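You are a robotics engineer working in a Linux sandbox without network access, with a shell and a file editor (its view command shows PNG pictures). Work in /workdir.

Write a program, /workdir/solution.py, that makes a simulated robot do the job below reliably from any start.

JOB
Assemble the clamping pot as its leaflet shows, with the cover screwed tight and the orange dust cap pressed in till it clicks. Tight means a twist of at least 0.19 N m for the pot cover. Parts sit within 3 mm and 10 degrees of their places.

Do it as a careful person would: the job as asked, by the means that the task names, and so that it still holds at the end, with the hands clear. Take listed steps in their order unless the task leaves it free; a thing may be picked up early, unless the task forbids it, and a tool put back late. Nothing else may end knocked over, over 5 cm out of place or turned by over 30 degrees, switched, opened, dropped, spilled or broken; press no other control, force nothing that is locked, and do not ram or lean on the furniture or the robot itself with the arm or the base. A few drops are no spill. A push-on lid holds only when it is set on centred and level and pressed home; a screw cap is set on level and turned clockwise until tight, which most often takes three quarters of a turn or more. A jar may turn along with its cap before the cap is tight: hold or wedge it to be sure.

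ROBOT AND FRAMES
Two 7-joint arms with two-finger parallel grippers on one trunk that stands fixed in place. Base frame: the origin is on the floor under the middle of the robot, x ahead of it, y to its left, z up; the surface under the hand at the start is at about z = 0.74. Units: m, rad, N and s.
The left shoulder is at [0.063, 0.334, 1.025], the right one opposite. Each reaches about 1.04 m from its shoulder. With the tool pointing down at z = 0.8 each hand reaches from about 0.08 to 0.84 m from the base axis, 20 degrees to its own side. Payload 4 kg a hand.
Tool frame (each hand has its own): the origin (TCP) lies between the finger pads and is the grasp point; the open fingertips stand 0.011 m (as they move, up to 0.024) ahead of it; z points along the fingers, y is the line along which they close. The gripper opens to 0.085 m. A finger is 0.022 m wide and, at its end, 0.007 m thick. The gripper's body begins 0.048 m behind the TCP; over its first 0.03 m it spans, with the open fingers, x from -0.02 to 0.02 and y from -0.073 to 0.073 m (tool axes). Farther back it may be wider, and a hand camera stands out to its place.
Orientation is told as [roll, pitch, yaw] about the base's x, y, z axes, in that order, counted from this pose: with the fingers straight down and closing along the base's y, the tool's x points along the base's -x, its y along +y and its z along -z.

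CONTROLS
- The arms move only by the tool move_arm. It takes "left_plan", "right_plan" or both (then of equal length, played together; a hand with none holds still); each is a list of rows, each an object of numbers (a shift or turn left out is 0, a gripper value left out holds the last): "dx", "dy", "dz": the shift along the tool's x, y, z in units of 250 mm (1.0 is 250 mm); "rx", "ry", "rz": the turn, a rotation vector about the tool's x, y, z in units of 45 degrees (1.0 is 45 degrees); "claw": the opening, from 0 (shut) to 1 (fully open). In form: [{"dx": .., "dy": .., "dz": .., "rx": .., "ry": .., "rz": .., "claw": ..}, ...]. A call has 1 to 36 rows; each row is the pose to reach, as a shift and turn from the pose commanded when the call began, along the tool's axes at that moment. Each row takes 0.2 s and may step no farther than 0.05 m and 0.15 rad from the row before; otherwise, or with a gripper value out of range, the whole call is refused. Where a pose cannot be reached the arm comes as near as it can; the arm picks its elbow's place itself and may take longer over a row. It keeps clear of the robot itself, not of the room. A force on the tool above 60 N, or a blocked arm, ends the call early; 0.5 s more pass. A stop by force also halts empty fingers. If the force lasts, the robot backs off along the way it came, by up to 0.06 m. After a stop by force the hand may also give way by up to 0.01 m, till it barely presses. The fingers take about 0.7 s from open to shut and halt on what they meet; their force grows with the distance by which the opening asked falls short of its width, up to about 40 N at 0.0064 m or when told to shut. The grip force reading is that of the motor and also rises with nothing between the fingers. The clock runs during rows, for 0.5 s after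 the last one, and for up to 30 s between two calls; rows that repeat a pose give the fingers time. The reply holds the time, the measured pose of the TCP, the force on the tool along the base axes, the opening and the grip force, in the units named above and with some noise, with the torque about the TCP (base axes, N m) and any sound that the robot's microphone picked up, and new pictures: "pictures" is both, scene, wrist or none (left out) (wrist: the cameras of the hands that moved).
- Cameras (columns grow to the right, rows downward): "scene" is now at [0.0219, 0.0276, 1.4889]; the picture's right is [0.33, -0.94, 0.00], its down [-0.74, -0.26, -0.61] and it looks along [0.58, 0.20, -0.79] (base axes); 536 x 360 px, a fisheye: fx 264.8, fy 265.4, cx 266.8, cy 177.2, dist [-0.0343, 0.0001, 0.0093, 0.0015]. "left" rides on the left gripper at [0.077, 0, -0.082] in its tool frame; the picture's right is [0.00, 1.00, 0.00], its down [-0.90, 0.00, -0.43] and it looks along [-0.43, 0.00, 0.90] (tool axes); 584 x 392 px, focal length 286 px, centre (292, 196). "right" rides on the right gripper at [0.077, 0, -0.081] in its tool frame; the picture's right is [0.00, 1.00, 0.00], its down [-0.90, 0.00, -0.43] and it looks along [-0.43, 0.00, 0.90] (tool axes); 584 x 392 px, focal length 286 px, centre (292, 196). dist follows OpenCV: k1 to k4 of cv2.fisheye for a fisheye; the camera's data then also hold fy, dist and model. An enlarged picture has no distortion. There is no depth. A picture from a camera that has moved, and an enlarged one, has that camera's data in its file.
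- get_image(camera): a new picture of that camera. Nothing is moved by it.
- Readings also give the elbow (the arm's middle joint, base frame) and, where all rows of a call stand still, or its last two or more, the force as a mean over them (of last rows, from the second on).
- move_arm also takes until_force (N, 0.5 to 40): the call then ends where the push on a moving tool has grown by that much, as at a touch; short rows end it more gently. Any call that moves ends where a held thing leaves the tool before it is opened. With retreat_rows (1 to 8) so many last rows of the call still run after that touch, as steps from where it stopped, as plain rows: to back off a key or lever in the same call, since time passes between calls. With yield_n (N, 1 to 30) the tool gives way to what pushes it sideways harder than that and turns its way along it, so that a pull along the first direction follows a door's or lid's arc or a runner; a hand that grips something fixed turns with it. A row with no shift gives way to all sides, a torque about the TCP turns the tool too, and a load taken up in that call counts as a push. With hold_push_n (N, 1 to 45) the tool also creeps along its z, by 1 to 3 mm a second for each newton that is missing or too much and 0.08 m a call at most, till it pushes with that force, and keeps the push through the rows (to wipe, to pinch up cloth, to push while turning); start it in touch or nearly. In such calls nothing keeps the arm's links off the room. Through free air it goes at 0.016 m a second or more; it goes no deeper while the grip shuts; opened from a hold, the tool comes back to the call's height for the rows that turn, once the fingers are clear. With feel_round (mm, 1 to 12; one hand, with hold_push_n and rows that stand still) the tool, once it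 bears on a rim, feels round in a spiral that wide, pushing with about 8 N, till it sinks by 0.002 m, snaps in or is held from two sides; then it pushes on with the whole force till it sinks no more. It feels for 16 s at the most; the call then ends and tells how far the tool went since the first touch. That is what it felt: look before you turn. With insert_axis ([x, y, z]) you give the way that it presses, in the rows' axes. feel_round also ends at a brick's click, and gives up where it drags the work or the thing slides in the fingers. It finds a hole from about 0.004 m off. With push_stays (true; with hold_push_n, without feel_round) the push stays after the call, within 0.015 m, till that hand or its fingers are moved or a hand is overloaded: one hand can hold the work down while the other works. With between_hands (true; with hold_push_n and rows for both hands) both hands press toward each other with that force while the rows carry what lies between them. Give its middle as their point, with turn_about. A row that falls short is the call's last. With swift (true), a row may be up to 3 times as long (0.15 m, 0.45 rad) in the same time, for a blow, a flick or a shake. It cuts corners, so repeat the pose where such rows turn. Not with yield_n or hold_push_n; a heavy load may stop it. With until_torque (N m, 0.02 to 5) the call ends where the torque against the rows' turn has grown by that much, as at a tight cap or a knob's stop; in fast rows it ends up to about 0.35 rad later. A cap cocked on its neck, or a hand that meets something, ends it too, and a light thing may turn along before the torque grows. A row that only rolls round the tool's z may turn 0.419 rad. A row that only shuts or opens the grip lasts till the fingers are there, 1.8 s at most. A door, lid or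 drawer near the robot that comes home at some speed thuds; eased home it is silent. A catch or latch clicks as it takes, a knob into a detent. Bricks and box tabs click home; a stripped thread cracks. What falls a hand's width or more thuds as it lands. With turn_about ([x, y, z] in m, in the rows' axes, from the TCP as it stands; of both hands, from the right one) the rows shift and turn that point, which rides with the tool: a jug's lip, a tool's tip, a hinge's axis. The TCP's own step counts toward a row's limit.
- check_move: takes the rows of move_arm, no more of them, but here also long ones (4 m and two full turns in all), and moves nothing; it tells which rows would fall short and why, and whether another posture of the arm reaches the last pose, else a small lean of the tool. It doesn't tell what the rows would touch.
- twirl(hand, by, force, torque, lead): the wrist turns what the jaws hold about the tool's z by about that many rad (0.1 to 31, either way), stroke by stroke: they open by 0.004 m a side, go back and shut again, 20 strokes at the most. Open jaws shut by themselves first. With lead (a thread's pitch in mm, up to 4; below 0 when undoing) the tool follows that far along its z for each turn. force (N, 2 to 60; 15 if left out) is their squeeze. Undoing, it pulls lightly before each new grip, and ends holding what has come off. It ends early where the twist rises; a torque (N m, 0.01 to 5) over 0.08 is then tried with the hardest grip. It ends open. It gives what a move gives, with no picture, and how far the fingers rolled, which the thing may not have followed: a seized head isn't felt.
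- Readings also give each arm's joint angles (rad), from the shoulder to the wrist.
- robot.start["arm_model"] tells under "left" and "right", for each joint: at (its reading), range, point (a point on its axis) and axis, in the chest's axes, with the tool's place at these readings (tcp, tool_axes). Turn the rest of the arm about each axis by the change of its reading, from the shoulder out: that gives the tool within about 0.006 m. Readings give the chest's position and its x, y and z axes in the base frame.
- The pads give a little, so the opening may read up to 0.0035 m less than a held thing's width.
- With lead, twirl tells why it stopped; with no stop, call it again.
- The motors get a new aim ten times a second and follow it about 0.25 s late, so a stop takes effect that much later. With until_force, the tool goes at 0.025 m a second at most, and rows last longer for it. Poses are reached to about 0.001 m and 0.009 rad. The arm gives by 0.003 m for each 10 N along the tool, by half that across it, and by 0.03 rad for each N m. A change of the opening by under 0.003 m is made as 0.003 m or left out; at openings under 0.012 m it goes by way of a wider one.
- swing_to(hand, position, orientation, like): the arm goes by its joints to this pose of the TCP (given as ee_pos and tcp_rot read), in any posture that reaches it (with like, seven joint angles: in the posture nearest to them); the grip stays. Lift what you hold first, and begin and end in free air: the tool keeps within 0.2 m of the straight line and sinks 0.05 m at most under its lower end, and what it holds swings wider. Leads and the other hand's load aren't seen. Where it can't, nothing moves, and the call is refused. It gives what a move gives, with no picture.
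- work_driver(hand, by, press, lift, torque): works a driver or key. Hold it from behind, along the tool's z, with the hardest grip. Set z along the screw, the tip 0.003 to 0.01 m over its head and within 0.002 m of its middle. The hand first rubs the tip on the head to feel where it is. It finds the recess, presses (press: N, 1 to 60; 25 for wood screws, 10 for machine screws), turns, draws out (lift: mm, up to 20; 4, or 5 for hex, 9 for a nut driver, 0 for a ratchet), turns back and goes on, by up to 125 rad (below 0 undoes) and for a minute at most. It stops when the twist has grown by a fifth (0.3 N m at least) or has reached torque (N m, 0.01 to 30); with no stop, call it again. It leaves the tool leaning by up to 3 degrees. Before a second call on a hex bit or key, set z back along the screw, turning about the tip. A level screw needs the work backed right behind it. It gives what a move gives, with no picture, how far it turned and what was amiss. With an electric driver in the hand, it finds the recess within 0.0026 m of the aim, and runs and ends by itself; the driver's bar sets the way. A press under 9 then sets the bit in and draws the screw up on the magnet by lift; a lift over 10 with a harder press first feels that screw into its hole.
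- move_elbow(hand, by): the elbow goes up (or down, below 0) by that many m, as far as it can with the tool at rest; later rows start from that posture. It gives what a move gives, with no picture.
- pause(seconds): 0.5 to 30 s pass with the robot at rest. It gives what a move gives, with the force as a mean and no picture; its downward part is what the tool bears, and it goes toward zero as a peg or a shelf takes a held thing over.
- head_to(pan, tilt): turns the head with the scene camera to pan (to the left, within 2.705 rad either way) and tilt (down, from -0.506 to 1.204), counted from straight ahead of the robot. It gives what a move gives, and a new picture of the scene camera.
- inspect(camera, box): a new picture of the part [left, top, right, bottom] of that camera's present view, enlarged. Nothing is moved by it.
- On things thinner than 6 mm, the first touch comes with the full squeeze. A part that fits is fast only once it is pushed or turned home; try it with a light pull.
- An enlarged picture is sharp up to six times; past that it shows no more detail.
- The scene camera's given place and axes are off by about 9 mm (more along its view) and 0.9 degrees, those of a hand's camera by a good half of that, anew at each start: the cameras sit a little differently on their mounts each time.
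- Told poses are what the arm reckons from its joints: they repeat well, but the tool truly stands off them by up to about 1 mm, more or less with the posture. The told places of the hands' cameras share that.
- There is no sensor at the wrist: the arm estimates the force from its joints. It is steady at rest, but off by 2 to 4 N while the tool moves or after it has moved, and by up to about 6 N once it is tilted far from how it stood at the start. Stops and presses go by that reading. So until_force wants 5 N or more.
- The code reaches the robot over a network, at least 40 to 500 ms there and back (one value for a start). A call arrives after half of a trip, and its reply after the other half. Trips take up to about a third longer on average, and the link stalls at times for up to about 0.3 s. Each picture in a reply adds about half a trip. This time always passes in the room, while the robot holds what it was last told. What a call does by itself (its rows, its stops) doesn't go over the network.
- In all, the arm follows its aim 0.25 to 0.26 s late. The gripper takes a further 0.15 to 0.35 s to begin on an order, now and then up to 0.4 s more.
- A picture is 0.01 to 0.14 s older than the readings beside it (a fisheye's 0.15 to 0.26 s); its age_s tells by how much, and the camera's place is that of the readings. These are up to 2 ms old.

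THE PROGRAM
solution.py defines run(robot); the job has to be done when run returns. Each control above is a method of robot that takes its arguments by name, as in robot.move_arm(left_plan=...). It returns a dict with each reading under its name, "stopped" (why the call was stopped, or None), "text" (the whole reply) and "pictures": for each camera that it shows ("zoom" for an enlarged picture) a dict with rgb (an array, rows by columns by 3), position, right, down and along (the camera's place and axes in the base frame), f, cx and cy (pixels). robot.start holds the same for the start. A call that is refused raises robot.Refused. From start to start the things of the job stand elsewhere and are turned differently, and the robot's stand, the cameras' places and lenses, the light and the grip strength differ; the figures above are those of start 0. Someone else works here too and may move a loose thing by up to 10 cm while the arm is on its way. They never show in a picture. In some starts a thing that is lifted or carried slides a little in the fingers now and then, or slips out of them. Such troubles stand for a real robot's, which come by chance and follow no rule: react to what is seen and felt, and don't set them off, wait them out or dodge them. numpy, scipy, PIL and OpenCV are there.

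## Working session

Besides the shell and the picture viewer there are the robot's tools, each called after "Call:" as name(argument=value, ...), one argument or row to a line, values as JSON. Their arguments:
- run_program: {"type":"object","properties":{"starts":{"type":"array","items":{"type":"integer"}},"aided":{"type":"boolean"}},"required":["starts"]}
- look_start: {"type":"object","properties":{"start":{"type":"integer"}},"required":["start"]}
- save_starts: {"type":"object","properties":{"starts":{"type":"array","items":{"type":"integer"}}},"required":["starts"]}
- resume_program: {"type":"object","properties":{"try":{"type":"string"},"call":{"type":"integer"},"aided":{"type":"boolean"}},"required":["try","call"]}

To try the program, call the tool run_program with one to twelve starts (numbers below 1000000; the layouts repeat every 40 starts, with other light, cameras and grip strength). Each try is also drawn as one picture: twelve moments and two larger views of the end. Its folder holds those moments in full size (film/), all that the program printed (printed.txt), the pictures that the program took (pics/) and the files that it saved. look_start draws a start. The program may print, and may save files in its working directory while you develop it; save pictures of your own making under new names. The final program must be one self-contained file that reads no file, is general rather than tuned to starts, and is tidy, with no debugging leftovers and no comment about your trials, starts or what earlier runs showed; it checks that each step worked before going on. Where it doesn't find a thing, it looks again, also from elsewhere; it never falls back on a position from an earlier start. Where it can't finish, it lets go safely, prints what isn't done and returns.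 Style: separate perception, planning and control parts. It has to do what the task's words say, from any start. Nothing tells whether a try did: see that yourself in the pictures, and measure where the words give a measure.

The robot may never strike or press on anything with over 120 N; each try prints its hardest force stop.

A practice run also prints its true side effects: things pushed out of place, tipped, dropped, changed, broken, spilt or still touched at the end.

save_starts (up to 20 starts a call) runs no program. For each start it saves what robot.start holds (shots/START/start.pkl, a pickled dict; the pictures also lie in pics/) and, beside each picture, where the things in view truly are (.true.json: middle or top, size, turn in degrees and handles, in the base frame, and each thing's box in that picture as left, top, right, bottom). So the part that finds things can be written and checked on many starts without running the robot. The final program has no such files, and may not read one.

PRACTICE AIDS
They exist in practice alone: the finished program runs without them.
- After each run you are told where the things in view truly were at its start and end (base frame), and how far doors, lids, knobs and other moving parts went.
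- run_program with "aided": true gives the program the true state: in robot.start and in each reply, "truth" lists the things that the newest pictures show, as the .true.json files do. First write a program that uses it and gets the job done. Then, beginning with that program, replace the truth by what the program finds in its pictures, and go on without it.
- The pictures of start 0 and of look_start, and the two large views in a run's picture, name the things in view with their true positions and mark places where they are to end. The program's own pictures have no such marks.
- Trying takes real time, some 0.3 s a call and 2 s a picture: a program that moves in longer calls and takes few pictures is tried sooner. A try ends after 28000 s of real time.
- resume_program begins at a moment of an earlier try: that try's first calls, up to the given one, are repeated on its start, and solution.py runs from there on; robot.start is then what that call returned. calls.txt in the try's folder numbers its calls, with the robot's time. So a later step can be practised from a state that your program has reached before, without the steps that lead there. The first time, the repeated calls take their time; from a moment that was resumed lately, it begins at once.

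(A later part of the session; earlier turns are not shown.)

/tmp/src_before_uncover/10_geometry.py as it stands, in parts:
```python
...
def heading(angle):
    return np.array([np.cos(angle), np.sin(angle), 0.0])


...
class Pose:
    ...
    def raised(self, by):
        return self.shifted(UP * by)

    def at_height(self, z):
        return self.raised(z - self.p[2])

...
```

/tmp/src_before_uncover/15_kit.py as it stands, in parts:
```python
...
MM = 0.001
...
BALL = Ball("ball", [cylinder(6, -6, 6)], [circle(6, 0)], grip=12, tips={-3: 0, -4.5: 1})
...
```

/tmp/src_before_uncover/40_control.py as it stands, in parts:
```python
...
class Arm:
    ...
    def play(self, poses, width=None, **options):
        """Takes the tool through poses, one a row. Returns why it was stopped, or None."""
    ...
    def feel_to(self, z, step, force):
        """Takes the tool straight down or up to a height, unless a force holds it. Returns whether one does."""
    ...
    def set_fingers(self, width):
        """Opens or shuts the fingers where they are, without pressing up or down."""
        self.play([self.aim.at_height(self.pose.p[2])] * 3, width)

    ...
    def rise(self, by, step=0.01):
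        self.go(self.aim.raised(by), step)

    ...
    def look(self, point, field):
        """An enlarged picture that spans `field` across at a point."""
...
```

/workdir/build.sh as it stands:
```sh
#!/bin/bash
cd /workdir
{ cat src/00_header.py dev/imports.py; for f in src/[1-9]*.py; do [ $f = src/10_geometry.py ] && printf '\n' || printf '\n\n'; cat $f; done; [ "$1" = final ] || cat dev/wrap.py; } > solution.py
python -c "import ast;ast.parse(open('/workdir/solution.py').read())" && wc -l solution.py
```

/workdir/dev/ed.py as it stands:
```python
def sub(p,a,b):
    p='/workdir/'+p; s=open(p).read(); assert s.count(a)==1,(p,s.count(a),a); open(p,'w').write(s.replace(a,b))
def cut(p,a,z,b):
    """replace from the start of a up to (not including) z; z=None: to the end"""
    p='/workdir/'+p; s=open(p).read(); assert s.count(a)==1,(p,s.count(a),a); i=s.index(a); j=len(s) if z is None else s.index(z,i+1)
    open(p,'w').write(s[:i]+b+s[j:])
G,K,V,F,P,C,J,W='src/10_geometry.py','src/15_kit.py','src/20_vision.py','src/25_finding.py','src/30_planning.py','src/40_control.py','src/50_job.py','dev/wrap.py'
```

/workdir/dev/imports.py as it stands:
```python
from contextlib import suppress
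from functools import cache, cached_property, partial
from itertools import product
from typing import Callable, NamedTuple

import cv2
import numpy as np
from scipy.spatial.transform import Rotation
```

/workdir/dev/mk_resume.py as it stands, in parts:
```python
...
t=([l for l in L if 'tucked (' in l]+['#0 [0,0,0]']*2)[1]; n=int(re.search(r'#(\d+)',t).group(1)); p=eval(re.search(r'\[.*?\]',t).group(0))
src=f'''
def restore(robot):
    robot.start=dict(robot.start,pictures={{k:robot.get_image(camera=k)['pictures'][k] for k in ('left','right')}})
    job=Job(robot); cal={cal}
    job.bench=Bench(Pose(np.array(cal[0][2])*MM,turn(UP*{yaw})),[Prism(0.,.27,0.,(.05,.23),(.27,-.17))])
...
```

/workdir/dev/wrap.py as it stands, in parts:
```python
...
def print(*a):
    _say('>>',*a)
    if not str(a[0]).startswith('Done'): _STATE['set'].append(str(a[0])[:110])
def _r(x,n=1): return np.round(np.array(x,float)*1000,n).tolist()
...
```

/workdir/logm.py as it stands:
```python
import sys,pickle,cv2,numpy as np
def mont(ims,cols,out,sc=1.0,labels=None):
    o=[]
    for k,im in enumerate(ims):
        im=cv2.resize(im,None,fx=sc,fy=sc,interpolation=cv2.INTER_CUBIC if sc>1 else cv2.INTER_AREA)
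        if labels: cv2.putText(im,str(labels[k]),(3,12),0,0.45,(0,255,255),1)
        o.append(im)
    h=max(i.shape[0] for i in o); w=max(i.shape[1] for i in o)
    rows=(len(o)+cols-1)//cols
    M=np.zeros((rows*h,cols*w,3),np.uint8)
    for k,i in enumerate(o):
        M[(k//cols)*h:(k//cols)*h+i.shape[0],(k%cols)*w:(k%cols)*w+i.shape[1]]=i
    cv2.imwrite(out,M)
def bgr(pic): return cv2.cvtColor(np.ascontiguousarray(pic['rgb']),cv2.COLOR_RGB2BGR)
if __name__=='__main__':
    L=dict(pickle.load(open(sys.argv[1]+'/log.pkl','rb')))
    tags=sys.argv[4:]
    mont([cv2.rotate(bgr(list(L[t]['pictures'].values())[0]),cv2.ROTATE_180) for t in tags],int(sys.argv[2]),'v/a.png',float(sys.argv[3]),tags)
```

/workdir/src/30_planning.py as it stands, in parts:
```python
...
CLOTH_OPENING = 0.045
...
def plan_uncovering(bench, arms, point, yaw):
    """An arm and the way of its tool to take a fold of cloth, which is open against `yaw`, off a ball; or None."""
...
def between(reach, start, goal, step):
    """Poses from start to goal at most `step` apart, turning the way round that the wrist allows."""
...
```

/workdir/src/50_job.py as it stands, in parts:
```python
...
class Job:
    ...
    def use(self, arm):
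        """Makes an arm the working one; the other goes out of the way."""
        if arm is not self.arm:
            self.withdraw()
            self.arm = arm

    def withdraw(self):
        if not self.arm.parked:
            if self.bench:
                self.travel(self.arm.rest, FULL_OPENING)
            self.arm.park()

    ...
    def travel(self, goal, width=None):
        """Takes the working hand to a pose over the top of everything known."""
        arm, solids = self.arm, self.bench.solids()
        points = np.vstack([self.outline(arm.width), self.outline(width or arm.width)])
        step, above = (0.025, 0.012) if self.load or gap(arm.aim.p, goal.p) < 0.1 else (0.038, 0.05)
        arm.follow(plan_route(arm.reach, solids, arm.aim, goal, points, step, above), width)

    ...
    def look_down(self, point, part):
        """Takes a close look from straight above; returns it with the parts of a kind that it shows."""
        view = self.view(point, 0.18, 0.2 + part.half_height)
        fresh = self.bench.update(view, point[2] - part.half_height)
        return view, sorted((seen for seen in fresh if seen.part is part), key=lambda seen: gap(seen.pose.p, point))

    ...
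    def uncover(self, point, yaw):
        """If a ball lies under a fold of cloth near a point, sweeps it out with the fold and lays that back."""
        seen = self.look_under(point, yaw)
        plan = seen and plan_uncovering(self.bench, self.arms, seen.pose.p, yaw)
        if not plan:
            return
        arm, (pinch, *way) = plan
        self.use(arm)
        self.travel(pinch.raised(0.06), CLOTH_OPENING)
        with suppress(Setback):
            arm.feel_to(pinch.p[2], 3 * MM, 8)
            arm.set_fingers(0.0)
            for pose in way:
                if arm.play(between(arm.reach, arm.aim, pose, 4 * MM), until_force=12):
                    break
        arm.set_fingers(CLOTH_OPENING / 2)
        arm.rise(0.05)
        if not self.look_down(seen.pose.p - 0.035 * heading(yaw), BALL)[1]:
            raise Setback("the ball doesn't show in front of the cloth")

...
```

View /workdir/v/a.png

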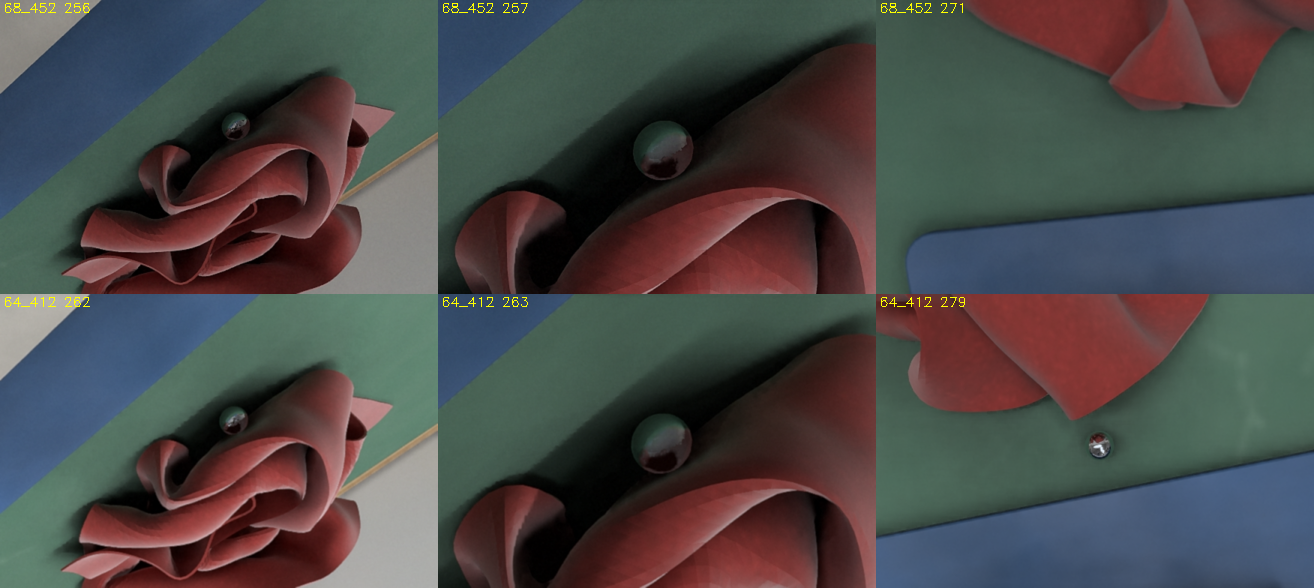

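```bash
cd /workdir && cat src/40_control.py; ls dev; ls runs/068_start452/film | head -20
```

```text
# ======================================================================================
# Control: one arm with its gripper and camera
# ======================================================================================


class Setback(Exception):
    """A step went wrong in a way that allows another try."""


class Cramped(Setback):
    """An arm didn't get to a pose."""


class Unfinished(Exception):
    """The job can't be brought to its end."""


class Arm:
    """Moves an arm in the bench's coordinates, which differ from its own by a small offset."""

    def __init__(self, robot, side):
        self.robot, self.side, self.reading = robot, side, robot.start
        self.sign = 1.0 if side == "left" else -1.0
        self.offset, self.skew, self.gains = np.zeros(3), Pose(), np.ones(3)
        self.aim, self.parked, self.heard = self.pose, False, ""
        chest = Pose(robot.start["chest position"], np.transpose(robot.start["chest axes"]))
        self.reach = Reach(chest.apply(robot.start["arm_model"][side]["point"][1]))
        self.lens = View(robot.start["pictures"][side])
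        self.mount = self.pose.inverse() @ self.lens.camera
        rest = self.reach.shoulder + [0.27, 0.23 * self.sign, 0.0]
        self.rest = Pose(rest, attitude(self.reach.azimuth(rest) + np.pi))

    def read(self, name):
        return self.reading[f"{self.side}_{name}"]

    @property
    def pose(self):
        axes = Rotation.from_euler("xyz", self.read("tcp_rot")).as_matrix() @ POINTING_DOWN
        return Pose(self.read("ee_pos") - self.offset, axes)

    @property
    def width(self):
        return self.read("width")

    def call(self, control, **arguments):
        """Runs one of the robot's controls and keeps its readings."""
        try:
            self.reading, self.parked = getattr(self.robot, control)(**arguments), False
        except self.robot.Refused as refusal:
            raise Setback(f"{control} was refused: {refusal}") from refusal
        self.heard += self.reading.get("heard", "")
        return self.reading["stopped"]

    def play(self, poses, width=None, **options):
        """Takes the tool through poses, one a row. Returns why it was stopped, or None."""
        while poses:
            rows = []
            for pose in poses[:36]:
                step = self.aim.inverse() @ pose
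                spin = Rotation.from_matrix(step.R).as_rotvec()
                if np.linalg.norm(spin) > 2.9:
                    break
                row = dict(zip(("dx", "dy", "dz", "rx", "ry", "rz"), np.r_[step.p / 0.25, spin / (np.pi / 4)].tolist()))
                rows.append(row if width is None else {**row, "claw": float(min(width / FULL_OPENING, 1.0))})
            stopped = self.call("move_arm", **{f"{self.side}_plan": rows}, **options)
            self.aim, poses = poses[len(rows) - 1], poses[len(rows) :]
            if stopped:
                self.aim = self.pose
                if "left the tool" in stopped:
                    raise Setback("the part slipped out of the fingers")
                return stopped
            astray = np.linalg.norm(self.aim.p - self.pose.p) > 0.012 or angle_between(self.aim.R, self.pose.R) > 0.06
            if astray and not options:
                self.reach.barred = self.reach.barred[-2:] + [self.reach.wrist(self.aim)]
                self.aim = self.pose
                raise Cramped(f"the {self.side} arm fell short")
        return None

    def follow(self, poses, width=None):
        """Goes through free air from pose to pose and comes to rest at the last."""
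        stopped = self.play(poses + poses[-1:] * 2, width)
        if stopped:
            raise Setback(f"the {self.side} arm was {stopped}")
        self.aim = self.pose

    def go(self, goal, step=0.01, width=None):
        self.follow(between(self.reach, self.aim, goal, step), width)

    def home_in(self, goal):
        """Makes up for what is left between the tool and a goal close by."""
        for _ in range(3):
            apart = np.linalg.norm(self.pose.apply([0, 0, 0.03]) - goal.apply([0, 0, 0.03]))
            if apart < 0.3 * MM and angle_between(self.pose.R, goal.R) < 0.01:
                break
            self.go(goal)

    def feel_to(self, z, step, force):
        """Takes the tool straight down or up to a height, unless a force holds it. Returns whether one does."""
        line = self.aim
        for _ in range(4):
            before = self.aim.p[2]
            if not self.play(between(self.reach, self.aim, line.at_height(z), step), until_force=force):
                return False
            self.aim = line.at_height(self.pose.p[2])
            if abs(before - self.aim.p[2]) < 0.4 * MM:
                break
        return True

    def set_fingers(self, width):
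        """Opens or shuts the fingers where they are, without pressing up or down."""
        self.play([self.aim.at_height(self.pose.p[2])] * 3, width)

    def twirl(self, by, torque):
        """Turns a threaded part until the twist rises to a torque. Returns how far, or None if it doesn't rise."""
        rolled, per_call, lead = 0.0, float(np.clip(by, -12, 12)), float(np.sign(by)) * THREAD_PITCH_MM
        while rolled < abs(by):
            stopped = self.call("twirl", hand=self.side, by=per_call, force=30, torque=torque, lead=lead)
            self.aim = self.pose
            rolled += max(abs(self.reading["fingers rolled"]), 2.0)
            if stopped:
                return rolled if "torque asked for" in stopped else None
        return None

    def rise(self, by, step=0.01):
        self.go(self.aim.raised(by), step)

    def park(self):
        """Brings the empty hand to rest beside the robot, with the arm in its plain posture."""
        joints = [-self.sign * self.reach.azimuth(self.rest.p), 0.0, 0.0, 2.0, 0.0, 1.1, 0.0]
        orientation = Rotation.from_matrix(self.rest.R @ POINTING_DOWN).as_euler("xyz")
        position = self.rest.p + self.offset
        self.call("swing_to", hand=self.side, position=position.tolist(), orientation=orientation.tolist(), like=joints)
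        self.aim, self.parked = self.pose, True

    def look(self, point, field):
        """An enlarged picture that spans `field` across at a point."""
        seen = (self.pose @ self.mount @ self.skew).local(point)
        half = np.clip(field / 2 * self.lens.focal[0] / seen[2], self.lens.size[0] / 12, self.lens.size[0] / 2)
        half = half * self.lens.size / self.lens.size[0]
        middle = np.clip(self.lens.pixels(seen), half, self.lens.size - half)
        box = np.r_[middle - half, middle + half].astype(int).tolist()
        view = View(self.robot.inspect(camera=self.side, box=box)["pictures"]["zoom"], self.gains)
        view.camera = (view.camera @ self.skew).shifted(-self.offset)
        return view
allv.sh
arm0.py
base.py
cal.pkl
collect.py
data.py
e1.py
e10.py
e11.py
e12.py
e13.py
e14.py
e15.py
e16.py
e2.py
e3.py
e4.py
e5.py
e6.py
e7.py
e8.py
e9.py
ed.py
imports.py
inh.py
last.py
mk_resume.py
reach.py
rv.py
show.py
t_cap.py
t_cast.py
t_false.py
t_find.py
t_hand.py
t_lean.py
t_plan.py
t_push.py
wrap.py
00_0s.png
01_22s.png
02_60s.png
03_93s.png
04_117s.png
05_149s.png
06_196s.png
07_249s.png
08_317s.png
09_393s.png
10_522s.png
11_642s.png
```

```bash
cd /workdir && for d in runs/063_start332 runs/064_start332; do echo == $d; grep -A45 "tucked (" $d/log.txt | grep -v park | sed -n 6,40p | cut -c1-150; done; cat dev/e13.py dev/e14.py dev/e15.py | head -120
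```

```text
== runs/063_start332
 596.2 #290   see 
 602.1 #292   tucked None
 612.3 #295   tucked None
 622.5 #298   tucked None
 626.2 #300   tucked None
 643.8 #305   tucked ('[173.1, 357.1, -2.0] t0 y0', 0.76, '')
 643.8 #306   tucked ('[175.9, 356.9, -2.0] t0 y0', 0.79, '')
 664.9 #311   feel False dz -0.7 dxy [0.0, -0.3] F [-0.0, -1.0, 0.0]
 666.9 #312   fingers 0.0 -> 0.0
 678.7 #317   fingers 22.5 -> 22.8
 686.1 #320   see bal[177,356.9,-2] q0.7
 689.0 #322   see bal[177.2,356.8,-2] q0.7
 689.0 #322   clutter [48]
 693.0 #324   measure ball [177.0, 356.5, -2.0] t0 y0 d [-0.2, -0.3, 0.0] q0.88 
 693.0 #324 MOVE ball left final merit -1.0 open 22 pick [177.0, 356.5, 19.5] t0 y-0 place [-9.7, -17.2, 82.5] t0 y-10
 703.3 #330   feel False dz -0.6 dxy [0.0, -0.2] F [1.0, -2.0, 0.0]
 705.1 #331   fingers 0.0 -> 12.1
 706.7 #332   feel False dz 0.4 dxy [0.3, -0.4] F [1.0, -2.0, -0.0]
 711.9 #334   inhand d [0.0, 1.4, 0.0] rot 0.0 q0.95  
 713.8 #336     move_arm stopped in row 6 (left hand): the held thing left the tool; the commanded pose is now the measured one [] 
 716.0 #336    ! the part slipped out of the fingers q [0.57, 0.84, -0.06, 1.28, 0.05, 1.02, -0.46] at [541.0, 3.0, 834.0]
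 716.0 #336 >> Setback: the part slipped out of the fingers
 721.4 #339   see dus[89,-106.2,12.7] q0.6 bal[-10.4,-17.8,56] q0.5
 733.4 #341   see bal[-10.7,-17.5,56] q0.8
 733.4 #341    ! there is no way to take the ball q [0.48, 0.5, -0.18, 1.7, 0.14, 0.7, -0.12] at [495.0, 31.0, 912.0]
 733.4 #341 >> Setback: there is no way to take the ball
 751.7 #343   see bal[-10.5,-17.8,56] q0.8
 751.7 #343    ! there is no way to take the ball q [0.48, 0.5, -0.18, 1.71, 0.14, 0.7, -0.12] at [494.0, 32.0, 911.0]
 751.7 #343 >> Setback: there is no way to take the ball
 769.9 #345   see bal[-10.6,-17,56] q0.8
 769.9 #345    ! there is no way to take the ball q [0.47, 0.49, -0.19, 1.71, 0.13, 0.69, -0.1] at [494.0, 32.0, 912.0]
 769.9 #345 >> Setback: there is no way to take the ball
 788.5 #347   see bal[-10.4,-17.6,56] q0.8
 788.5 #347    ! there is no way to take the ball q [0.48, 0.49, -0.17, 1.72, 0.15, 0.69, -0.12] at [494.0, 32.0, 912.0]
 788.5 #347 >> Setback: there is no way to take the ball
== runs/064_start332
 569.2 #272   see 
 569.2 #272    ! the ball doesn't show in front of the cloth q [0.11, 0.68, 0.02, 1.57, -0.0, 0.64, -0.0] at [644.0, 273.0, 854.0]
 569.2 #272 >> Setback: the ball doesn't show in front of the cloth
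 581.6 #277   see cov[20.9,-289.3,35.1] q0.8 dus[88.9,-106.8,10.5] q0.7
 585.8 #279   see 
 589.8 #281   see 
 601.1 #285   see 
 604.9 #287   see 
 608.1 #289   see 
 612.3 #291   see 
 616.2 #293   see 
 620.2 #295   see 
 631.1 #299   see 
 635.5 #301   see cov[20.8,-288.8,34.7] q0.9
 640.2 #303   see dus[88.8,-106.9,12.3] q0.8
 648.2 #305   tucked None
 651.9 #307   tucked None
 668.1 #312   tucked None
 678.3 #315   tucked ('[220.9, 183.0, -2.0] t0 y0', 0.58, '')
 678.3 #316   tucked None
 682.5 #318   tucked None
 700.7 #323   tucked ('[218.3, 419.8, -2.0] t0 y0', 0.64, '')
 700.7 #324   tucked ('[217.9, 419.5, -2.0] t0 y0', 0.75, '')
 723.4 #329   feel False dz 0.1 dxy [-0.4, 0.4] F [-0.0, -3.0, -2.0]
 725.4 #330   fingers 0.0 -> 0.0
 737.6 #335   fingers 22.5 -> 22.8
 744.8 #338   see bal[218.9,419.9,-2] q0.8
 747.8 #340   see bal[218.8,419.4,-2] q0.7
 752.0 #342   measure ball [218.9, 419.7, -2.0] t0 y1 d [0.1, 0.3, -0.0] q0.91 
 752.0 #342 MOVE ball left final merit -2.5 open 22 pick [215.9, 419.2, 19.5] t0 y10 place [-12.7, -16.7, 82.5] t0 y-10
 760.3 #347   home [-0.1, 0.3, -0.3] 0.008
 762.5 #348   feel False dz 0.4 dxy [0.1, -0.1] F [2.0, -3.0, -2.0]
 764.3 #349   fingers 0.0 -> 12.1
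 765.9 #350   feel False dz 1.0 dxy [-0.2, -0.1] F [2.0, -2.0, -2.0]
 771.7 #352   inhand d [-1.3, 1.6, -0.0] rot 0.0 q0.96  

def _run(robot):
    r=robot.r; st=r.start
    class S: pass
    o=r.pause(seconds=.5)
    def P(o): return Pose(o['left_ee_pos'],Rotation.from_euler('xyz',o['left_tcp_rot']).as_matrix()@POINTING_DOWN)
    p0=P(o); _b.print(np.round(p0.p,4),np.round(p0.R,2).tolist())
    for k in range(8):
        o=r.inspect(camera='left',box=[170,150,414,314]); t=[t for t in o.get('truth',[]) if t['name']=='steel ball' and t['centre'][0]>.65]
        _b.print(k,np.round(P(o).p*1000,1) if 'left_ee_pos' in o else '',[x['centre'] for x in t])
        d=p0.R.T@np.array([.005,0,0])/.25
        if k<7: o=r.move_arm(left_plan=[dict(dx=d[0]*f,dy=d[1]*f,dz=d[2]*f) for f in (.5,1)])

def plan_unc(bench, arms, seen, back=8, up=16):
    ahead, options = bearing(seen.way_in), []
    for lean, arm, side in product(np.arange(0.2, 0.8, 0.1), arms, (-1, 1)):
        axes = turn(-lean * heading(ahead + np.pi / 2)) @ attitude(ahead + side * np.pi / 2)
        pinch = Pose(seen.pose.p - back * MM * heading(ahead) + (up-6) * MM * UP, axes) @ Pose([0, 0, -tip_ahead(0.0)])
        drawn = pinch.shifted(0.045 * heading(ahead) + 0.025 * UP)
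        options.append((arm.reach.strain(drawn) + 2*lean, lean, arm, pinch, drawn))
    return min(options, key=lambda o: o[0])[1:]
def _run(robot):
    job,seen=restore(robot); P=seen.pose.p
    lean,arm,tool,drawn=plan_unc(job.bench,job.arms,seen); job.use(arm)
    job.travel(tool.raised(.06),.045)
    _b.print(lean,arm.side,'feel',arm.feel_to(tool.p[2],3*MM,8),_r(arm.pose.p-tool.p),end=' ')
    arm.set_fingers(0.); _b.print('w',arm.width,end=' ')
    arm.go(tool.shifted(-.018*unit(seen.way_in)),.003)
    arm.go(arm.aim.at_height(drawn.p[2]),.005); arm.go(drawn,.005); arm.feel_to(tool.p[2]+.005,3*MM,8)
    arm.look(P,.16)
    arm.set_fingers(.025); arm.rise(.05)
    v,found=job.look_down(P,BALL); _b.print([(_r(s.pose.p-P),s.quality) for s in found],[k['n'] for k in _VIEWS])
    job.withdraw()

def _run(robot):
    job,_=restore(robot); job.bench.fitted=[]
    for spot in NEAR_SPOTS[2:]: job.survey(job.bench.base.apply([*spot,0]))
    job.fit_springs(); job.withdraw()
```

```bash
cd /workdir && cat > dev/e17.py <<'E'

def _run(robot):
    job,seen=restore(robot); P=seen.pose.p; yaw=job.bench.base.yaw
    arm,(pinch,*way)=plan_uncovering(job.bench,job.arms,P,yaw); job.use(arm)
    job.travel(pinch.raised(.06),CLOTH_OPENING)
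    def where(tag):
        o=robot.r.get_image(camera='left'); t=[t for t in o.get('truth',[]) if t['name']=='steel ball' and t['centre'][0]>.62]
        _b.print(tag,[_r(x['centre']-P,0) for x in t],'w%.0f'%(arm.width*1000),end='; ')
        arm.look(P,.2)
    where('a')
    arm.feel_to(pinch.p[2],3*MM,8); where('b')
    for w in np.arange(CLOTH_OPENING-.003,.011,-.003):
        arm.play([arm.aim.at_height(arm.pose.p[2])],w)
        if round(w*1000)%9==0: where('c')
    arm.set_fingers(0.); where('d')
    for pose in way:
        arm.play(between(arm.reach, arm.aim, pose, 4 * MM), until_force=12); where('e')
    arm.set_fingers(CLOTH_OPENING / 2); arm.rise(.05); where('f')
    v,found=job.look_down(P-.035*heading(yaw),BALL); _b.print([(_r(s.pose.p-P),s.quality) for s in found],[k['n'] for k in _VIEWS])
    job.withdraw()
E
python dev/mk_resume.py 68_452 dev/e17.py
```

```text
resume at 257
```

Call:
resume_program(
  try="068_start452",
  call=257,
  aided=true,
)

```text
start 452: the program ran to its end; ended at 547 s after 51 calls; force stops 0; side effects: none; picture: runs/069_start452/film.png
truly, at the start (base frame, m): die spring middle [0.601, 0.341, 0.759], turned -172.0 degrees; die spring middle [0.562, 0.372, 0.751], turned 79.0 degrees; die spring middle [0.66, 0.373, 0.751], turned -83.0 degrees; die spring middle [0.627, 0.129, 0.759], turned 119.0 degrees; pot piston middle [0.463, 0.337, 0.756], turned -55.0 degrees; ball cage middle [0.469, 0.138, 0.753], turned -17.0 degrees; steel ball middle [0.543, 0.104, 0.754], turned -36.0 degrees; steel ball middle [0.613, 0.383, 0.746], turned -10.0 degrees; pot cover middle [0.571, -0.269, 0.783], turned 124.0 degrees; dust cap middle [0.639, -0.087, 0.759], turned -88.0 degrees; pot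 kit board middle [0.52, 0.02, 0.75], turned -90.0 degrees; clamping pot base middle [0.55, 0.02, 0.772], turned -90.0 degrees; sliding jaw middle [0.61, 0.528, 0.751], turned 92.0 degrees; clamping knob middle [0.697, 0.508, 0.758], turned -90.0 degrees; fixed jaw middle [0.61, 0.592, 0.751], turned 92.0 degrees; aluminium billet middle [0.701, 0.59, 0.757], turned 2.0 degrees
truly, at the end (base frame, m): pot piston middle [0.55, 0.02, 0.791], turned -65.0 degrees; ball cage middle [0.551, 0.019, 0.799], turned 30.0 degrees; steel ball middle [0.701, 0.276, 0.746], turned 63.0 degrees; pot cover middle [0.571, -0.269, 0.783], turned 124.0 degrees; dust cap middle [0.639, -0.087, 0.759], turned -88.0 degrees; fixed jaw middle [0.61, 0.592, 0.751], turned 92.0 degrees; sliding jaw middle [0.61, 0.528, 0.751], turned 92.0 degrees
a [[1.0, -0.0, 0.0]] w45; b [[1.0, -1.0, 0.0]] w45; c [[-5.0, -0.0, 0.0]] w36; c [[-11.0, 1.0, 0.0]] w27; c [[-16.0, 2.0, 0.0]] w18; d [[-16.0, 2.0, 0.0]] w2; e [[-32.0, 5.0, 0.0]] w2; e [[-32.0, 5.0, 0.0]] w2; e [[-32.0, 5.0, 0.0]] w2; e [[-32.0, 5.0, 0.0]] w2; f [[-32.0, 5.0, 0.0]] w22; [([-31.6, 4.6, -0.0], np.float64(0.8125))] [7, 9, 13, 17, 21, 25, 27, 29, 31, 33, 36, 38]
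clean
```

```bash
cd /workdir && python - <<'E'
import sys; sys.path.insert(0,'dev')
from ed import *
sub(C,'''    def twirl(self, by, torque):
''','''    def shut_slowly(self):
        """Shuts the fingers by small steps, which ease a ball out of their way instead of flicking it."""
        for width in np.arange(self.width - 3 * MM, 0.011, -3 * MM):
            self.play([self.aim.at_height(self.pose.p[2])], width)
        self.set_fingers(0.0)

    def twirl(self, by, torque):
''')
sub(J,'''            arm.feel_to(pinch.p[2], 3 * MM, 8)
            arm.set_fingers(0.0)
''','''            arm.feel_to(pinch.p[2], 3 * MM, 8)
            arm.shut_slowly()
''')
E
./build.sh
```

```text
2183 solution.py
```

Call:
run_program(
  starts=[492,532,572,612,569,609,649,264],
)

```text
start 492: the program ran to its end; ended at 932 s after 433 calls; force stops 0; side effects: none; picture: runs/070_start492/film.png
truly, at the start (base frame, m): die spring middle [0.601, 0.341, 0.759], turned -172.0 degrees; die spring middle [0.562, 0.372, 0.751], turned 79.0 degrees; die spring middle [0.66, 0.373, 0.751], turned -83.0 degrees; die spring middle [0.627, 0.129, 0.759], turned 119.0 degrees; pot piston middle [0.463, 0.337, 0.756], turned -55.0 degrees; ball cage middle [0.469, 0.138, 0.753], turned -17.0 degrees; steel ball middle [0.543, 0.104, 0.754], turned -36.0 degrees; steel ball middle [0.613, 0.383, 0.746], turned -10.0 degrees; pot cover middle [0.571, -0.269, 0.783], turned 124.0 degrees; dust cap middle [0.639, -0.087, 0.759], turned -88.0 degrees; pot kit board middle [0.52, 0.02, 0.75], turned -90.0 degrees; clamping pot base middle [0.55, 0.02, 0.772], turned -90.0 degrees; sliding jaw middle [0.61, 0.528, 0.751], turned 92.0 degrees; clamping knob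 middle [0.697, 0.508, 0.758], turned -90.0 degrees; fixed jaw middle [0.61, 0.592, 0.751], turned 92.0 degrees; aluminium billet middle [0.701, 0.59, 0.757], turned 2.0 degrees
truly, at the end (base frame, m): die spring middle [0.536, 0.035, 0.772], turned 150.0 degrees; die spring middle [0.535, 0.006, 0.772], turned 127.0 degrees; die spring middle [0.565, 0.005, 0.772], turned -119.0 degrees; die spring middle [0.565, 0.035, 0.772], turned -177.0 degrees; pot piston middle [0.55, 0.02, 0.791], turned -66.0 degrees; ball cage middle [0.55, 0.021, 0.799], turned 28.0 degrees; steel ball middle [0.54, 0.039, 0.804], turned -48.0 degrees; steel ball middle [0.539, 0.004, 0.804], turned -21.0 degrees; pot cover middle [0.55, 0.02, 0.795], turned 123.0 degrees; dust cap middle [0.55, 0.02, 0.835], turned -88.0 degrees; fixed jaw middle [0.61, 0.592, 0.751], turned 92.0 degrees; sliding jaw middle [0.61, 0.528, 0.751], turned 92.0 degrees; clamping knob middle [0.697, 0.508, 0.758], turned -90.0 degrees
Setback: the fingers closed to 0 mm on the spring; Setback: the spring is no longer where it was; Setback: the ball is no longer where it was; Setback: the ball is no longer where it was

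start 532: the program ran to its end; ended at 913 s after 410 calls; force stops 0; side effects: none; picture: runs/070_start532/film.png
truly, at the start (base frame, m): die spring middle [0.601, 0.341, 0.759], turned -172.0 degrees; die spring middle [0.562, 0.372, 0.751], turned 79.0 degrees; die spring middle [0.66, 0.373, 0.751], turned -83.0 degrees; die spring middle [0.627, 0.129, 0.759], turned 119.0 degrees; pot piston middle [0.463, 0.337, 0.756], turned -55.0 degrees; ball cage middle [0.469, 0.138, 0.753], turned -17.0 degrees; steel ball middle [0.543, 0.104, 0.754], turned -36.0 degrees; steel ball middle [0.613, 0.383, 0.746], turned -10.0 degrees; steel ball middle [0.734, 0.271, 0.746], turned 97.0 degrees; pot cover middle [0.571, -0.269, 0.783], turned 124.0 degrees; dust cap middle [0.639, -0.087, 0.759], turned -88.0 degrees; sliding jaw middle [0.61, 0.528, 0.751], turned 92.0 degrees; fixed jaw middle [0.61, 0.592, 0.751], turned 92.0 degrees; clamping knob middle [0.697, 0.508, 0.758], turned -90.0 degrees; aluminium billet middle [0.701, 0.59, 0.757], turned 2.0 degrees; pot kit board middle [0.52, 0.02, 0.75], turned -90.0 degrees
truly, at the end (base frame, m): die spring middle [0.535, 0.035, 0.772], turned 148.0 degrees; die spring middle [0.535, 0.005, 0.772], turned 144.0 degrees; die spring middle [0.565, 0.004, 0.772], turned -123.0 degrees; pot piston middle [0.55, 0.02, 0.791], turned -65.0 degrees; steel ball middle [0.54, 0.002, 0.804], turned -26.0 degrees; steel ball middle [0.57, 0.019, 0.804], turned 63.0 degrees; pot cover middle [0.55, 0.02, 0.795], turned 123.0 degrees; dust cap middle [0.55, 0.02, 0.835], turned -88.0 degrees; fixed jaw middle [0.61, 0.592, 0.751], turned 92.0 degrees; sliding jaw middle [0.61, 0.528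, 0.751], turned 92.0 degrees
Setback: the part slipped out of the fingers; Setback: the fingers met something over the cage

start 572: the program ran to its end; ended at 862 s after 373 calls; force stops 0; side effects: none; picture: runs/070_start572/film.png
truly, at the start (base frame, m): die spring middle [0.601, 0.341, 0.759], turned -172.0 degrees; die spring middle [0.562, 0.372, 0.751], turned 79.0 degrees; die spring middle [0.66, 0.373, 0.751], turned -83.0 degrees; die spring middle [0.627, 0.129, 0.759], turned 119.0 degrees; pot piston middle [0.463, 0.337, 0.756], turned -55.0 degrees; ball cage middle [0.469, 0.138, 0.753], turned -17.0 degrees; steel ball middle [0.543, 0.104, 0.754], turned -36.0 degrees; steel ball middle [0.613, 0.383, 0.746], turned -10.0 degrees; pot cover middle [0.571, -0.269, 0.783], turned 124.0 degrees; dust cap middle [0.639, -0.087, 0.759], turned -88.0 degrees; pot kit board middle [0.52, 0.02, 0.75], turned -90.0 degrees; clamping pot base middle [0.55, 0.02, 0.772], turned -90.0 degrees; sliding jaw middle [0.61, 0.528, 0.751], turned 92.0 degrees; clamping knob middle [0.697, 0.508, 0.758], turned -90.0 degrees; fixed jaw middle [0.61, 0.592, 0.751], turned 92.0 degrees; aluminium billet middle [0.701, 0.59, 0.757], turned 2.0 degrees
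truly, at the end (base frame, m): die spring middle [0.535, 0.035, 0.772], turned 149.0 degrees; die spring middle [0.535, 0.005, 0.772], turned 128.0 degrees; die spring middle [0.566, 0.005, 0.772], turned -122.0 degrees; die spring middle [0.565, 0.035, 0.772], turned 179.0 degrees; pot piston middle [0.55, 0.02, 0.791], turned -65.0 degrees; ball cage middle [0.551, 0.02, 0.799], turned 30.0 degrees; steel ball middle [0.571, 0.02, 0.804], turned -36.0 degrees; steel ball middle [0.541, 0.038, 0.804], turned -21.0 degrees; pot cover middle [0.55, 0.02, 0.795], turned 124.0 degrees; dust cap middle [0.55, 0.02, 0.834], turned -88.0 degrees; fixed jaw middle [0.61, 0.592, 0.751], turned 92.0 degrees; sliding jaw middle [0.61, 0.528, 0.751], turned 92.0 degrees
clean

start 612: the program ran to its end; ended at 964 s after 396 calls; force stops 0; side effects: none; picture: runs/070_start612/film.png
truly, at the start (base frame, m): die spring middle [0.601, 0.341, 0.759], turned -172.0 degrees; die spring middle [0.562, 0.372, 0.751], turned 79.0 degrees; die spring middle [0.66, 0.373, 0.751], turned -83.0 degrees; die spring middle [0.627, 0.129, 0.759], turned 119.0 degrees; pot piston middle [0.463, 0.337, 0.756], turned -55.0 degrees; ball cage middle [0.469, 0.138, 0.753], turned -17.0 degrees; steel ball middle [0.543, 0.104, 0.754], turned -36.0 degrees; steel ball middle [0.613, 0.383, 0.746], turned -10.0 degrees; pot cover middle [0.571, -0.269, 0.783], turned 124.0 degrees; dust cap middle [0.639, -0.087, 0.759], turned -88.0 degrees; sliding jaw middle [0.61, 0.528, 0.751], turned 92.0 degrees; fixed jaw middle [0.61, 0.592, 0.751], turned 92.0 degrees; clamping pot base middle [0.55, 0.02, 0.772], turned -90.0 degrees; clamping knob middle [0.697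, 0.508, 0.758], turned -90.0 degrees; pot kit board middle [0.52, 0.02, 0.75], turned -90.0 degrees; aluminium billet middle [0.701, 0.59, 0.757], turned 2.0 degrees
truly, at the end (base frame, m): die spring middle [0.536, 0.035, 0.772], turned 147.0 degrees; die spring middle [0.535, 0.005, 0.772], turned 128.0 degrees; die spring middle [0.566, 0.005, 0.772], turned -122.0 degrees; die spring middle [0.566, 0.035, 0.772], turned 178.0 degrees; pot piston middle [0.55, 0.02, 0.791], turned -67.0 degrees; steel ball middle [0.541, 0.038, 0.804], turned -35.0 degrees; pot cover middle [0.55, 0.02, 0.795], turned 123.0 degrees; dust cap middle [0.55, 0.02, 0.834], turned -85.0 degrees; fixed jaw middle [0.61, 0.592, 0.751], turned 92.0 degrees; sliding jaw middle [0.61, 0.528, 0.751], turned 92.0 degrees
Setback: the fingers closed to 0 mm on the cage; Setback: the cage is no longer where it was

start 569: the program ran to its end; ended at 892 s after 431 calls; force stops 0; side effects: none; picture: runs/070_start569/film.png
truly, at the start (base frame, m): die spring middle [0.55, 0.143, 0.759], turned 0.0 degrees; die spring middle [0.597, 0.176, 0.751], turned 150.0 degrees; die spring middle [0.539, 0.108, 0.759], turned 141.0 degrees; die spring middle [0.419, 0.058, 0.759], turned 164.0 degrees; pot piston middle [0.454, 0.14, 0.756], turned -42.0 degrees; ball cage middle [0.486, -0.02, 0.753], turned 81.0 degrees; steel ball middle [0.628, -0.103, 0.754], turned 128.0 degrees; steel ball middle [0.609, -0.065, 0.754], turned 132.0 degrees; pot cover middle [0.561, -0.286, 0.783], turned -87.0 degrees; dust cap middle [0.665, -0.326, 0.759], turned 139.0 degrees; clamping pot base middle [0.55, -0.18, 0.772], turned -90.0 degrees; pot kit board middle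 [0.52, -0.18, 0.75], turned -90.0 degrees; sliding jaw middle [0.61, 0.328, 0.751], turned 92.0 degrees; clamping knob middle [0.697, 0.308, 0.758], turned -90.0 degrees; fixed jaw middle [0.61, 0.392, 0.751], turned 92.0 degrees
truly, at the end (base frame, m): die spring middle [0.535, -0.196, 0.772], turned 9.0 degrees; die spring middle [0.565, -0.195, 0.772], turned -121.0 degrees; die spring middle [0.536, -0.165, 0.772], turned 62.0 degrees; die spring middle [0.565, -0.165, 0.772], turned 154.0 degrees; pot piston middle [0.55, -0.18, 0.791], turned -51.0 degrees; ball cage middle [0.551, -0.181, 0.799], turned 30.0 degrees; steel ball middle [0.571, -0.181, 0.804], turned 130.0 degrees; steel ball middle [0.54, -0.163, 0.804], turned 63.0 degrees; pot cover middle [0.55, -0.18, 0.795], turned -88.0 degrees; dust cap middle [0.55, -0.18, 0.834], turned 139.0 degrees; fixed jaw middle [0.61, 0.392, 0.751], turned 92.0 degrees
Setback: the ball doesn't show in front of the cloth

start 609: the program ran to its end; ended at 863 s after 407 calls; force stops 0; side effects: none; picture: runs/070_start609/film.png
truly, at the start (base frame, m): die spring middle [0.55, 0.143, 0.759], turned 0.0 degrees; die spring middle [0.597, 0.176, 0.751], turned 150.0 degrees; die spring middle [0.539, 0.108, 0.759], turned 141.0 degrees; die spring middle [0.419, 0.058, 0.759], turned 164.0 degrees; pot piston middle [0.454, 0.14, 0.756], turned -42.0 degrees; ball cage middle [0.486, -0.02, 0.753], turned 81.0 degrees; steel ball middle [0.628, -0.103, 0.754], turned 128.0 degrees; steel ball middle [0.609, -0.065, 0.754], turned 132.0 degrees; pot cover middle [0.561, -0.286, 0.783], turned -87.0 degrees; dust cap middle [0.665, -0.326, 0.759], turned 139.0 degrees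; sliding jaw middle [0.61, 0.328, 0.751], turned 92.0 degrees; fixed jaw middle [0.61, 0.392, 0.751], turned 92.0 degrees; clamping knob middle [0.697, 0.308, 0.758], turned -90.0 degrees; aluminium billet middle [0.701, 0.39, 0.757], turned 2.0 degrees; clamping pot base middle [0.55, -0.18, 0.772], turned -90.0 degrees; pot kit board middle [0.52, -0.18, 0.75], turned -90.0 degrees
truly, at the end (base frame, m): die spring middle [0.535, -0.194, 0.772], turned 8.0 degrees; die spring middle [0.565, -0.195, 0.772], turned -122.0 degrees; die spring middle [0.536, -0.165, 0.772], turned 61.0 degrees; die spring middle [0.566, -0.165, 0.772], turned 153.0 degrees; pot piston middle [0.55, -0.18, 0.791], turned -51.0 degrees; ball cage middle [0.551, -0.181, 0.799], turned 30.0 degrees; steel ball middle [0.57, -0.181, 0.804], turned 125.0 degrees; steel ball middle [0.54, -0.163, 0.804], turned 62.0 degrees; pot cover middle [0.55, -0.18, 0.795], turned -88.0 degrees; dust cap middle [0.55, -0.18, 0.834], turned 139.0 degrees; fixed jaw middle [0.61, 0.392, 0.751], turned 92.0 degrees
clean

start 649: the program ran to its end; ended at 851 s after 386 calls; force stops 0; side effects: none; picture: runs/070_start649/film.png
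truly, at the start (base frame, m): die spring middle [0.55, 0.143, 0.759], turned 0.0 degrees; die spring middle [0.597, 0.176, 0.751], turned 150.0 degrees; die spring middle [0.539, 0.108, 0.759], turned 141.0 degrees; die spring middle [0.419, 0.058, 0.759], turned 164.0 degrees; pot piston middle [0.454, 0.14, 0.756], turned -42.0 degrees; ball cage middle [0.486, -0.02, 0.753], turned 81.0 degrees; steel ball middle [0.628, -0.103, 0.754], turned 128.0 degrees; steel ball middle [0.609, -0.065, 0.754], turned 132.0 degrees; pot cover middle [0.561, -0.286, 0.783], turned -87.0 degrees; dust cap middle [0.665, -0.326, 0.759], turned 139.0 degrees; sliding jaw middle [0.61, 0.328, 0.751], turned 92.0 degrees; clamping pot base middle [0.55, -0.18, 0.772], turned -90.0 degrees; clamping knob middle [0.697, 0.308, 0.758], turned -90.0 degrees; pot kit board middle [0.52, -0.18, 0.75], turned -90.0 degrees; fixed jaw middle [0.61, 0.392, 0.751], turned 92.0 degrees; aluminium billet middle [0.701, 0.39, 0.757], turned 2.0 degrees
truly, at the end (base frame, m): die spring middle [0.535, -0.195, 0.772], turned -1.0 degrees; die spring middle [0.565, -0.194, 0.772], turned -122.0 degrees; die spring middle [0.536, -0.165, 0.772], turned 61.0 degrees; die spring middle [0.566, -0.165, 0.772], turned 154.0 degrees; pot piston middle [0.55, -0.18, 0.791], turned -52.0 degrees; ball cage middle [0.551, -0.181, 0.799], turned 29.0 degrees; steel ball middle [0.571, -0.181, 0.804], turned 128.0 degrees; steel ball middle [0.541, -0.163, 0.804], turned 63.0 degrees; pot cover middle [0.55, -0.18, 0.795], turned -88.0 degrees; dust cap middle [0.55, -0.18, 0.834], turned 179.0 degrees; fixed jaw middle [0.61, 0.392, 0.751], turned 92.0 degrees
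clean

start 264: the program ran to its end; ended at 679 s after 324 calls; force stops 0; side effects: none; picture: runs/070_start264/film.png
truly, at the start (base frame, m): die spring middle [0.589, 0.293, 0.759], turned 122.0 degrees; die spring middle [0.474, 0.294, 0.759], turned 51.0 degrees; die spring middle [0.645, 0.168, 0.759], turned -149.0 degrees; die spring middle [0.666, 0.11, 0.759], turned -173.0 degrees; pot piston middle [0.414, 0.259, 0.756], turned -22.0 degrees; ball cage middle [0.411, 0.165, 0.753], turned -89.0 degrees; steel ball middle [0.593, 0.187, 0.766], turned 123.0 degrees; steel ball middle [0.614, 0.331, 0.746], turned 96.0 degrees; steel ball middle [0.463, 0.126, 0.754], turned 150.0 degrees; pot cover middle [0.59, -0.199, 0.783], turned -90.0 degrees; dust cap middle [0.616, -0.299, 0.759], turned -25.0 degrees; sliding jaw middle [0.61, 0.478, 0.751], turned 92.0 degrees; clamping knob middle [0.697, 0.458, 0.758], turned -90.0 degrees; fixed jaw middle [0.61, 0.542, 0.751], turned 92.0 degrees; aluminium billet middle [0.701, 0.54, 0.757], turned 2.0 degrees; pot kit board middle [0.52, -0.03, 0.75], turned -90.0 degrees
truly, at the end (base frame, m): die spring middle [0.535, -0.045, 0.772], turned 174.0 degrees; die spring middle [0.565, -0.045, 0.772], turned 21.0 degrees; die spring middle [0.535, -0.015, 0.772], turned -171.0 degrees; die spring middle [0.566, -0.015, 0.772], turned -115.0 degrees; pot piston middle [0.55, -0.03, 0.791], turned -22.0 degrees; ball cage middle [0.55, -0.03, 0.799], turned -90.0 degrees; steel ball middle [0.54, -0.013, 0.804], turned 107.0 degrees; steel ball middle [0.541, -0.048, 0.804], turned 108.0 degrees; steel ball middle [0.571, -0.03, 0.804], turned 145.0 degrees; pot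 cover middle [0.55, -0.03, 0.795], turned -90.0 degrees; dust cap middle [0.55, -0.03, 0.835], turned -15.0 degrees; fixed jaw middle [0.61, 0.542, 0.751], turned 92.0 degrees; sliding jaw middle [0.61, 0.478, 0.751], turned 92.0 degrees
clean
```

```bash
cd /workdir; args=""; for d in runs/070_*; do s=${d##*start}; echo $s $(grep empty $d/log.txt | awk '{print $4}'); n=$(grep -B1 "Done: put the three" $d/log.txt | head -1 | awk '{print $2}' | tr -d '#'); args="$args 70_$s $n"; grep -A6 "tucked (" $d/log.txt | grep "see\|tucked" | tail -2; done; echo $args; python dev/rv.py 4 0.55 $args -p
```

```text
264 3 2 1 0 0 0 2 1 0 0 0
492 3 2 1 0 0 0 2 1 0 0 0
 663.5 #336   see bal[147.6,256.5,-2] q0.8
 665.6 #338   see bal[147.8,256.7,-2] q0.8
532 3 2 2 1 0 0 0 2 1 0 0 0
 646.9 #323   see bal[126.1,245.3,-2] q0.8
 649.6 #325   see bal[126.2,245.5,-2] q0.7
569 3 2 1 0 0 0 2 1 0 0 0
 636.9 #336   see bal[141,233.7,-2] q0.6
 639.9 #338   see bal[141.1,233.5,-2] q0.7
572 3 2 1 0 0 0 2 1 0 0 0
 582.1 #278   see bal[128.5,284.4,-2] q0.9
 584.9 #280   see bal[128.3,284.6,-2] q0.7
609 3 2 1 0 0 0 2 1 0 0 0
 559.7 #289   see bal[124.5,224.4,-2] q0.7
 563.6 #291   see bal[124.5,224.7,-2] q0.5
612 3 2 1 0 0 0 2 1 0 0 0
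 673.4 #300   see bal[150.4,250.9,-2] q1.0
 676.3 #302   see bal[150.3,250.9,-2] q0.9
649 3 2 1 0 0 0 2 1 0 0 0
 578.0 #290   see bal[141.6,240,-2] q0.5
 581.3 #292   see bal[141.5,240.2,-2] q0.4
70_264 255 70_492 360 70_532 342 70_569 356 70_572 300 70_609 333 70_612 322 70_649 312
```

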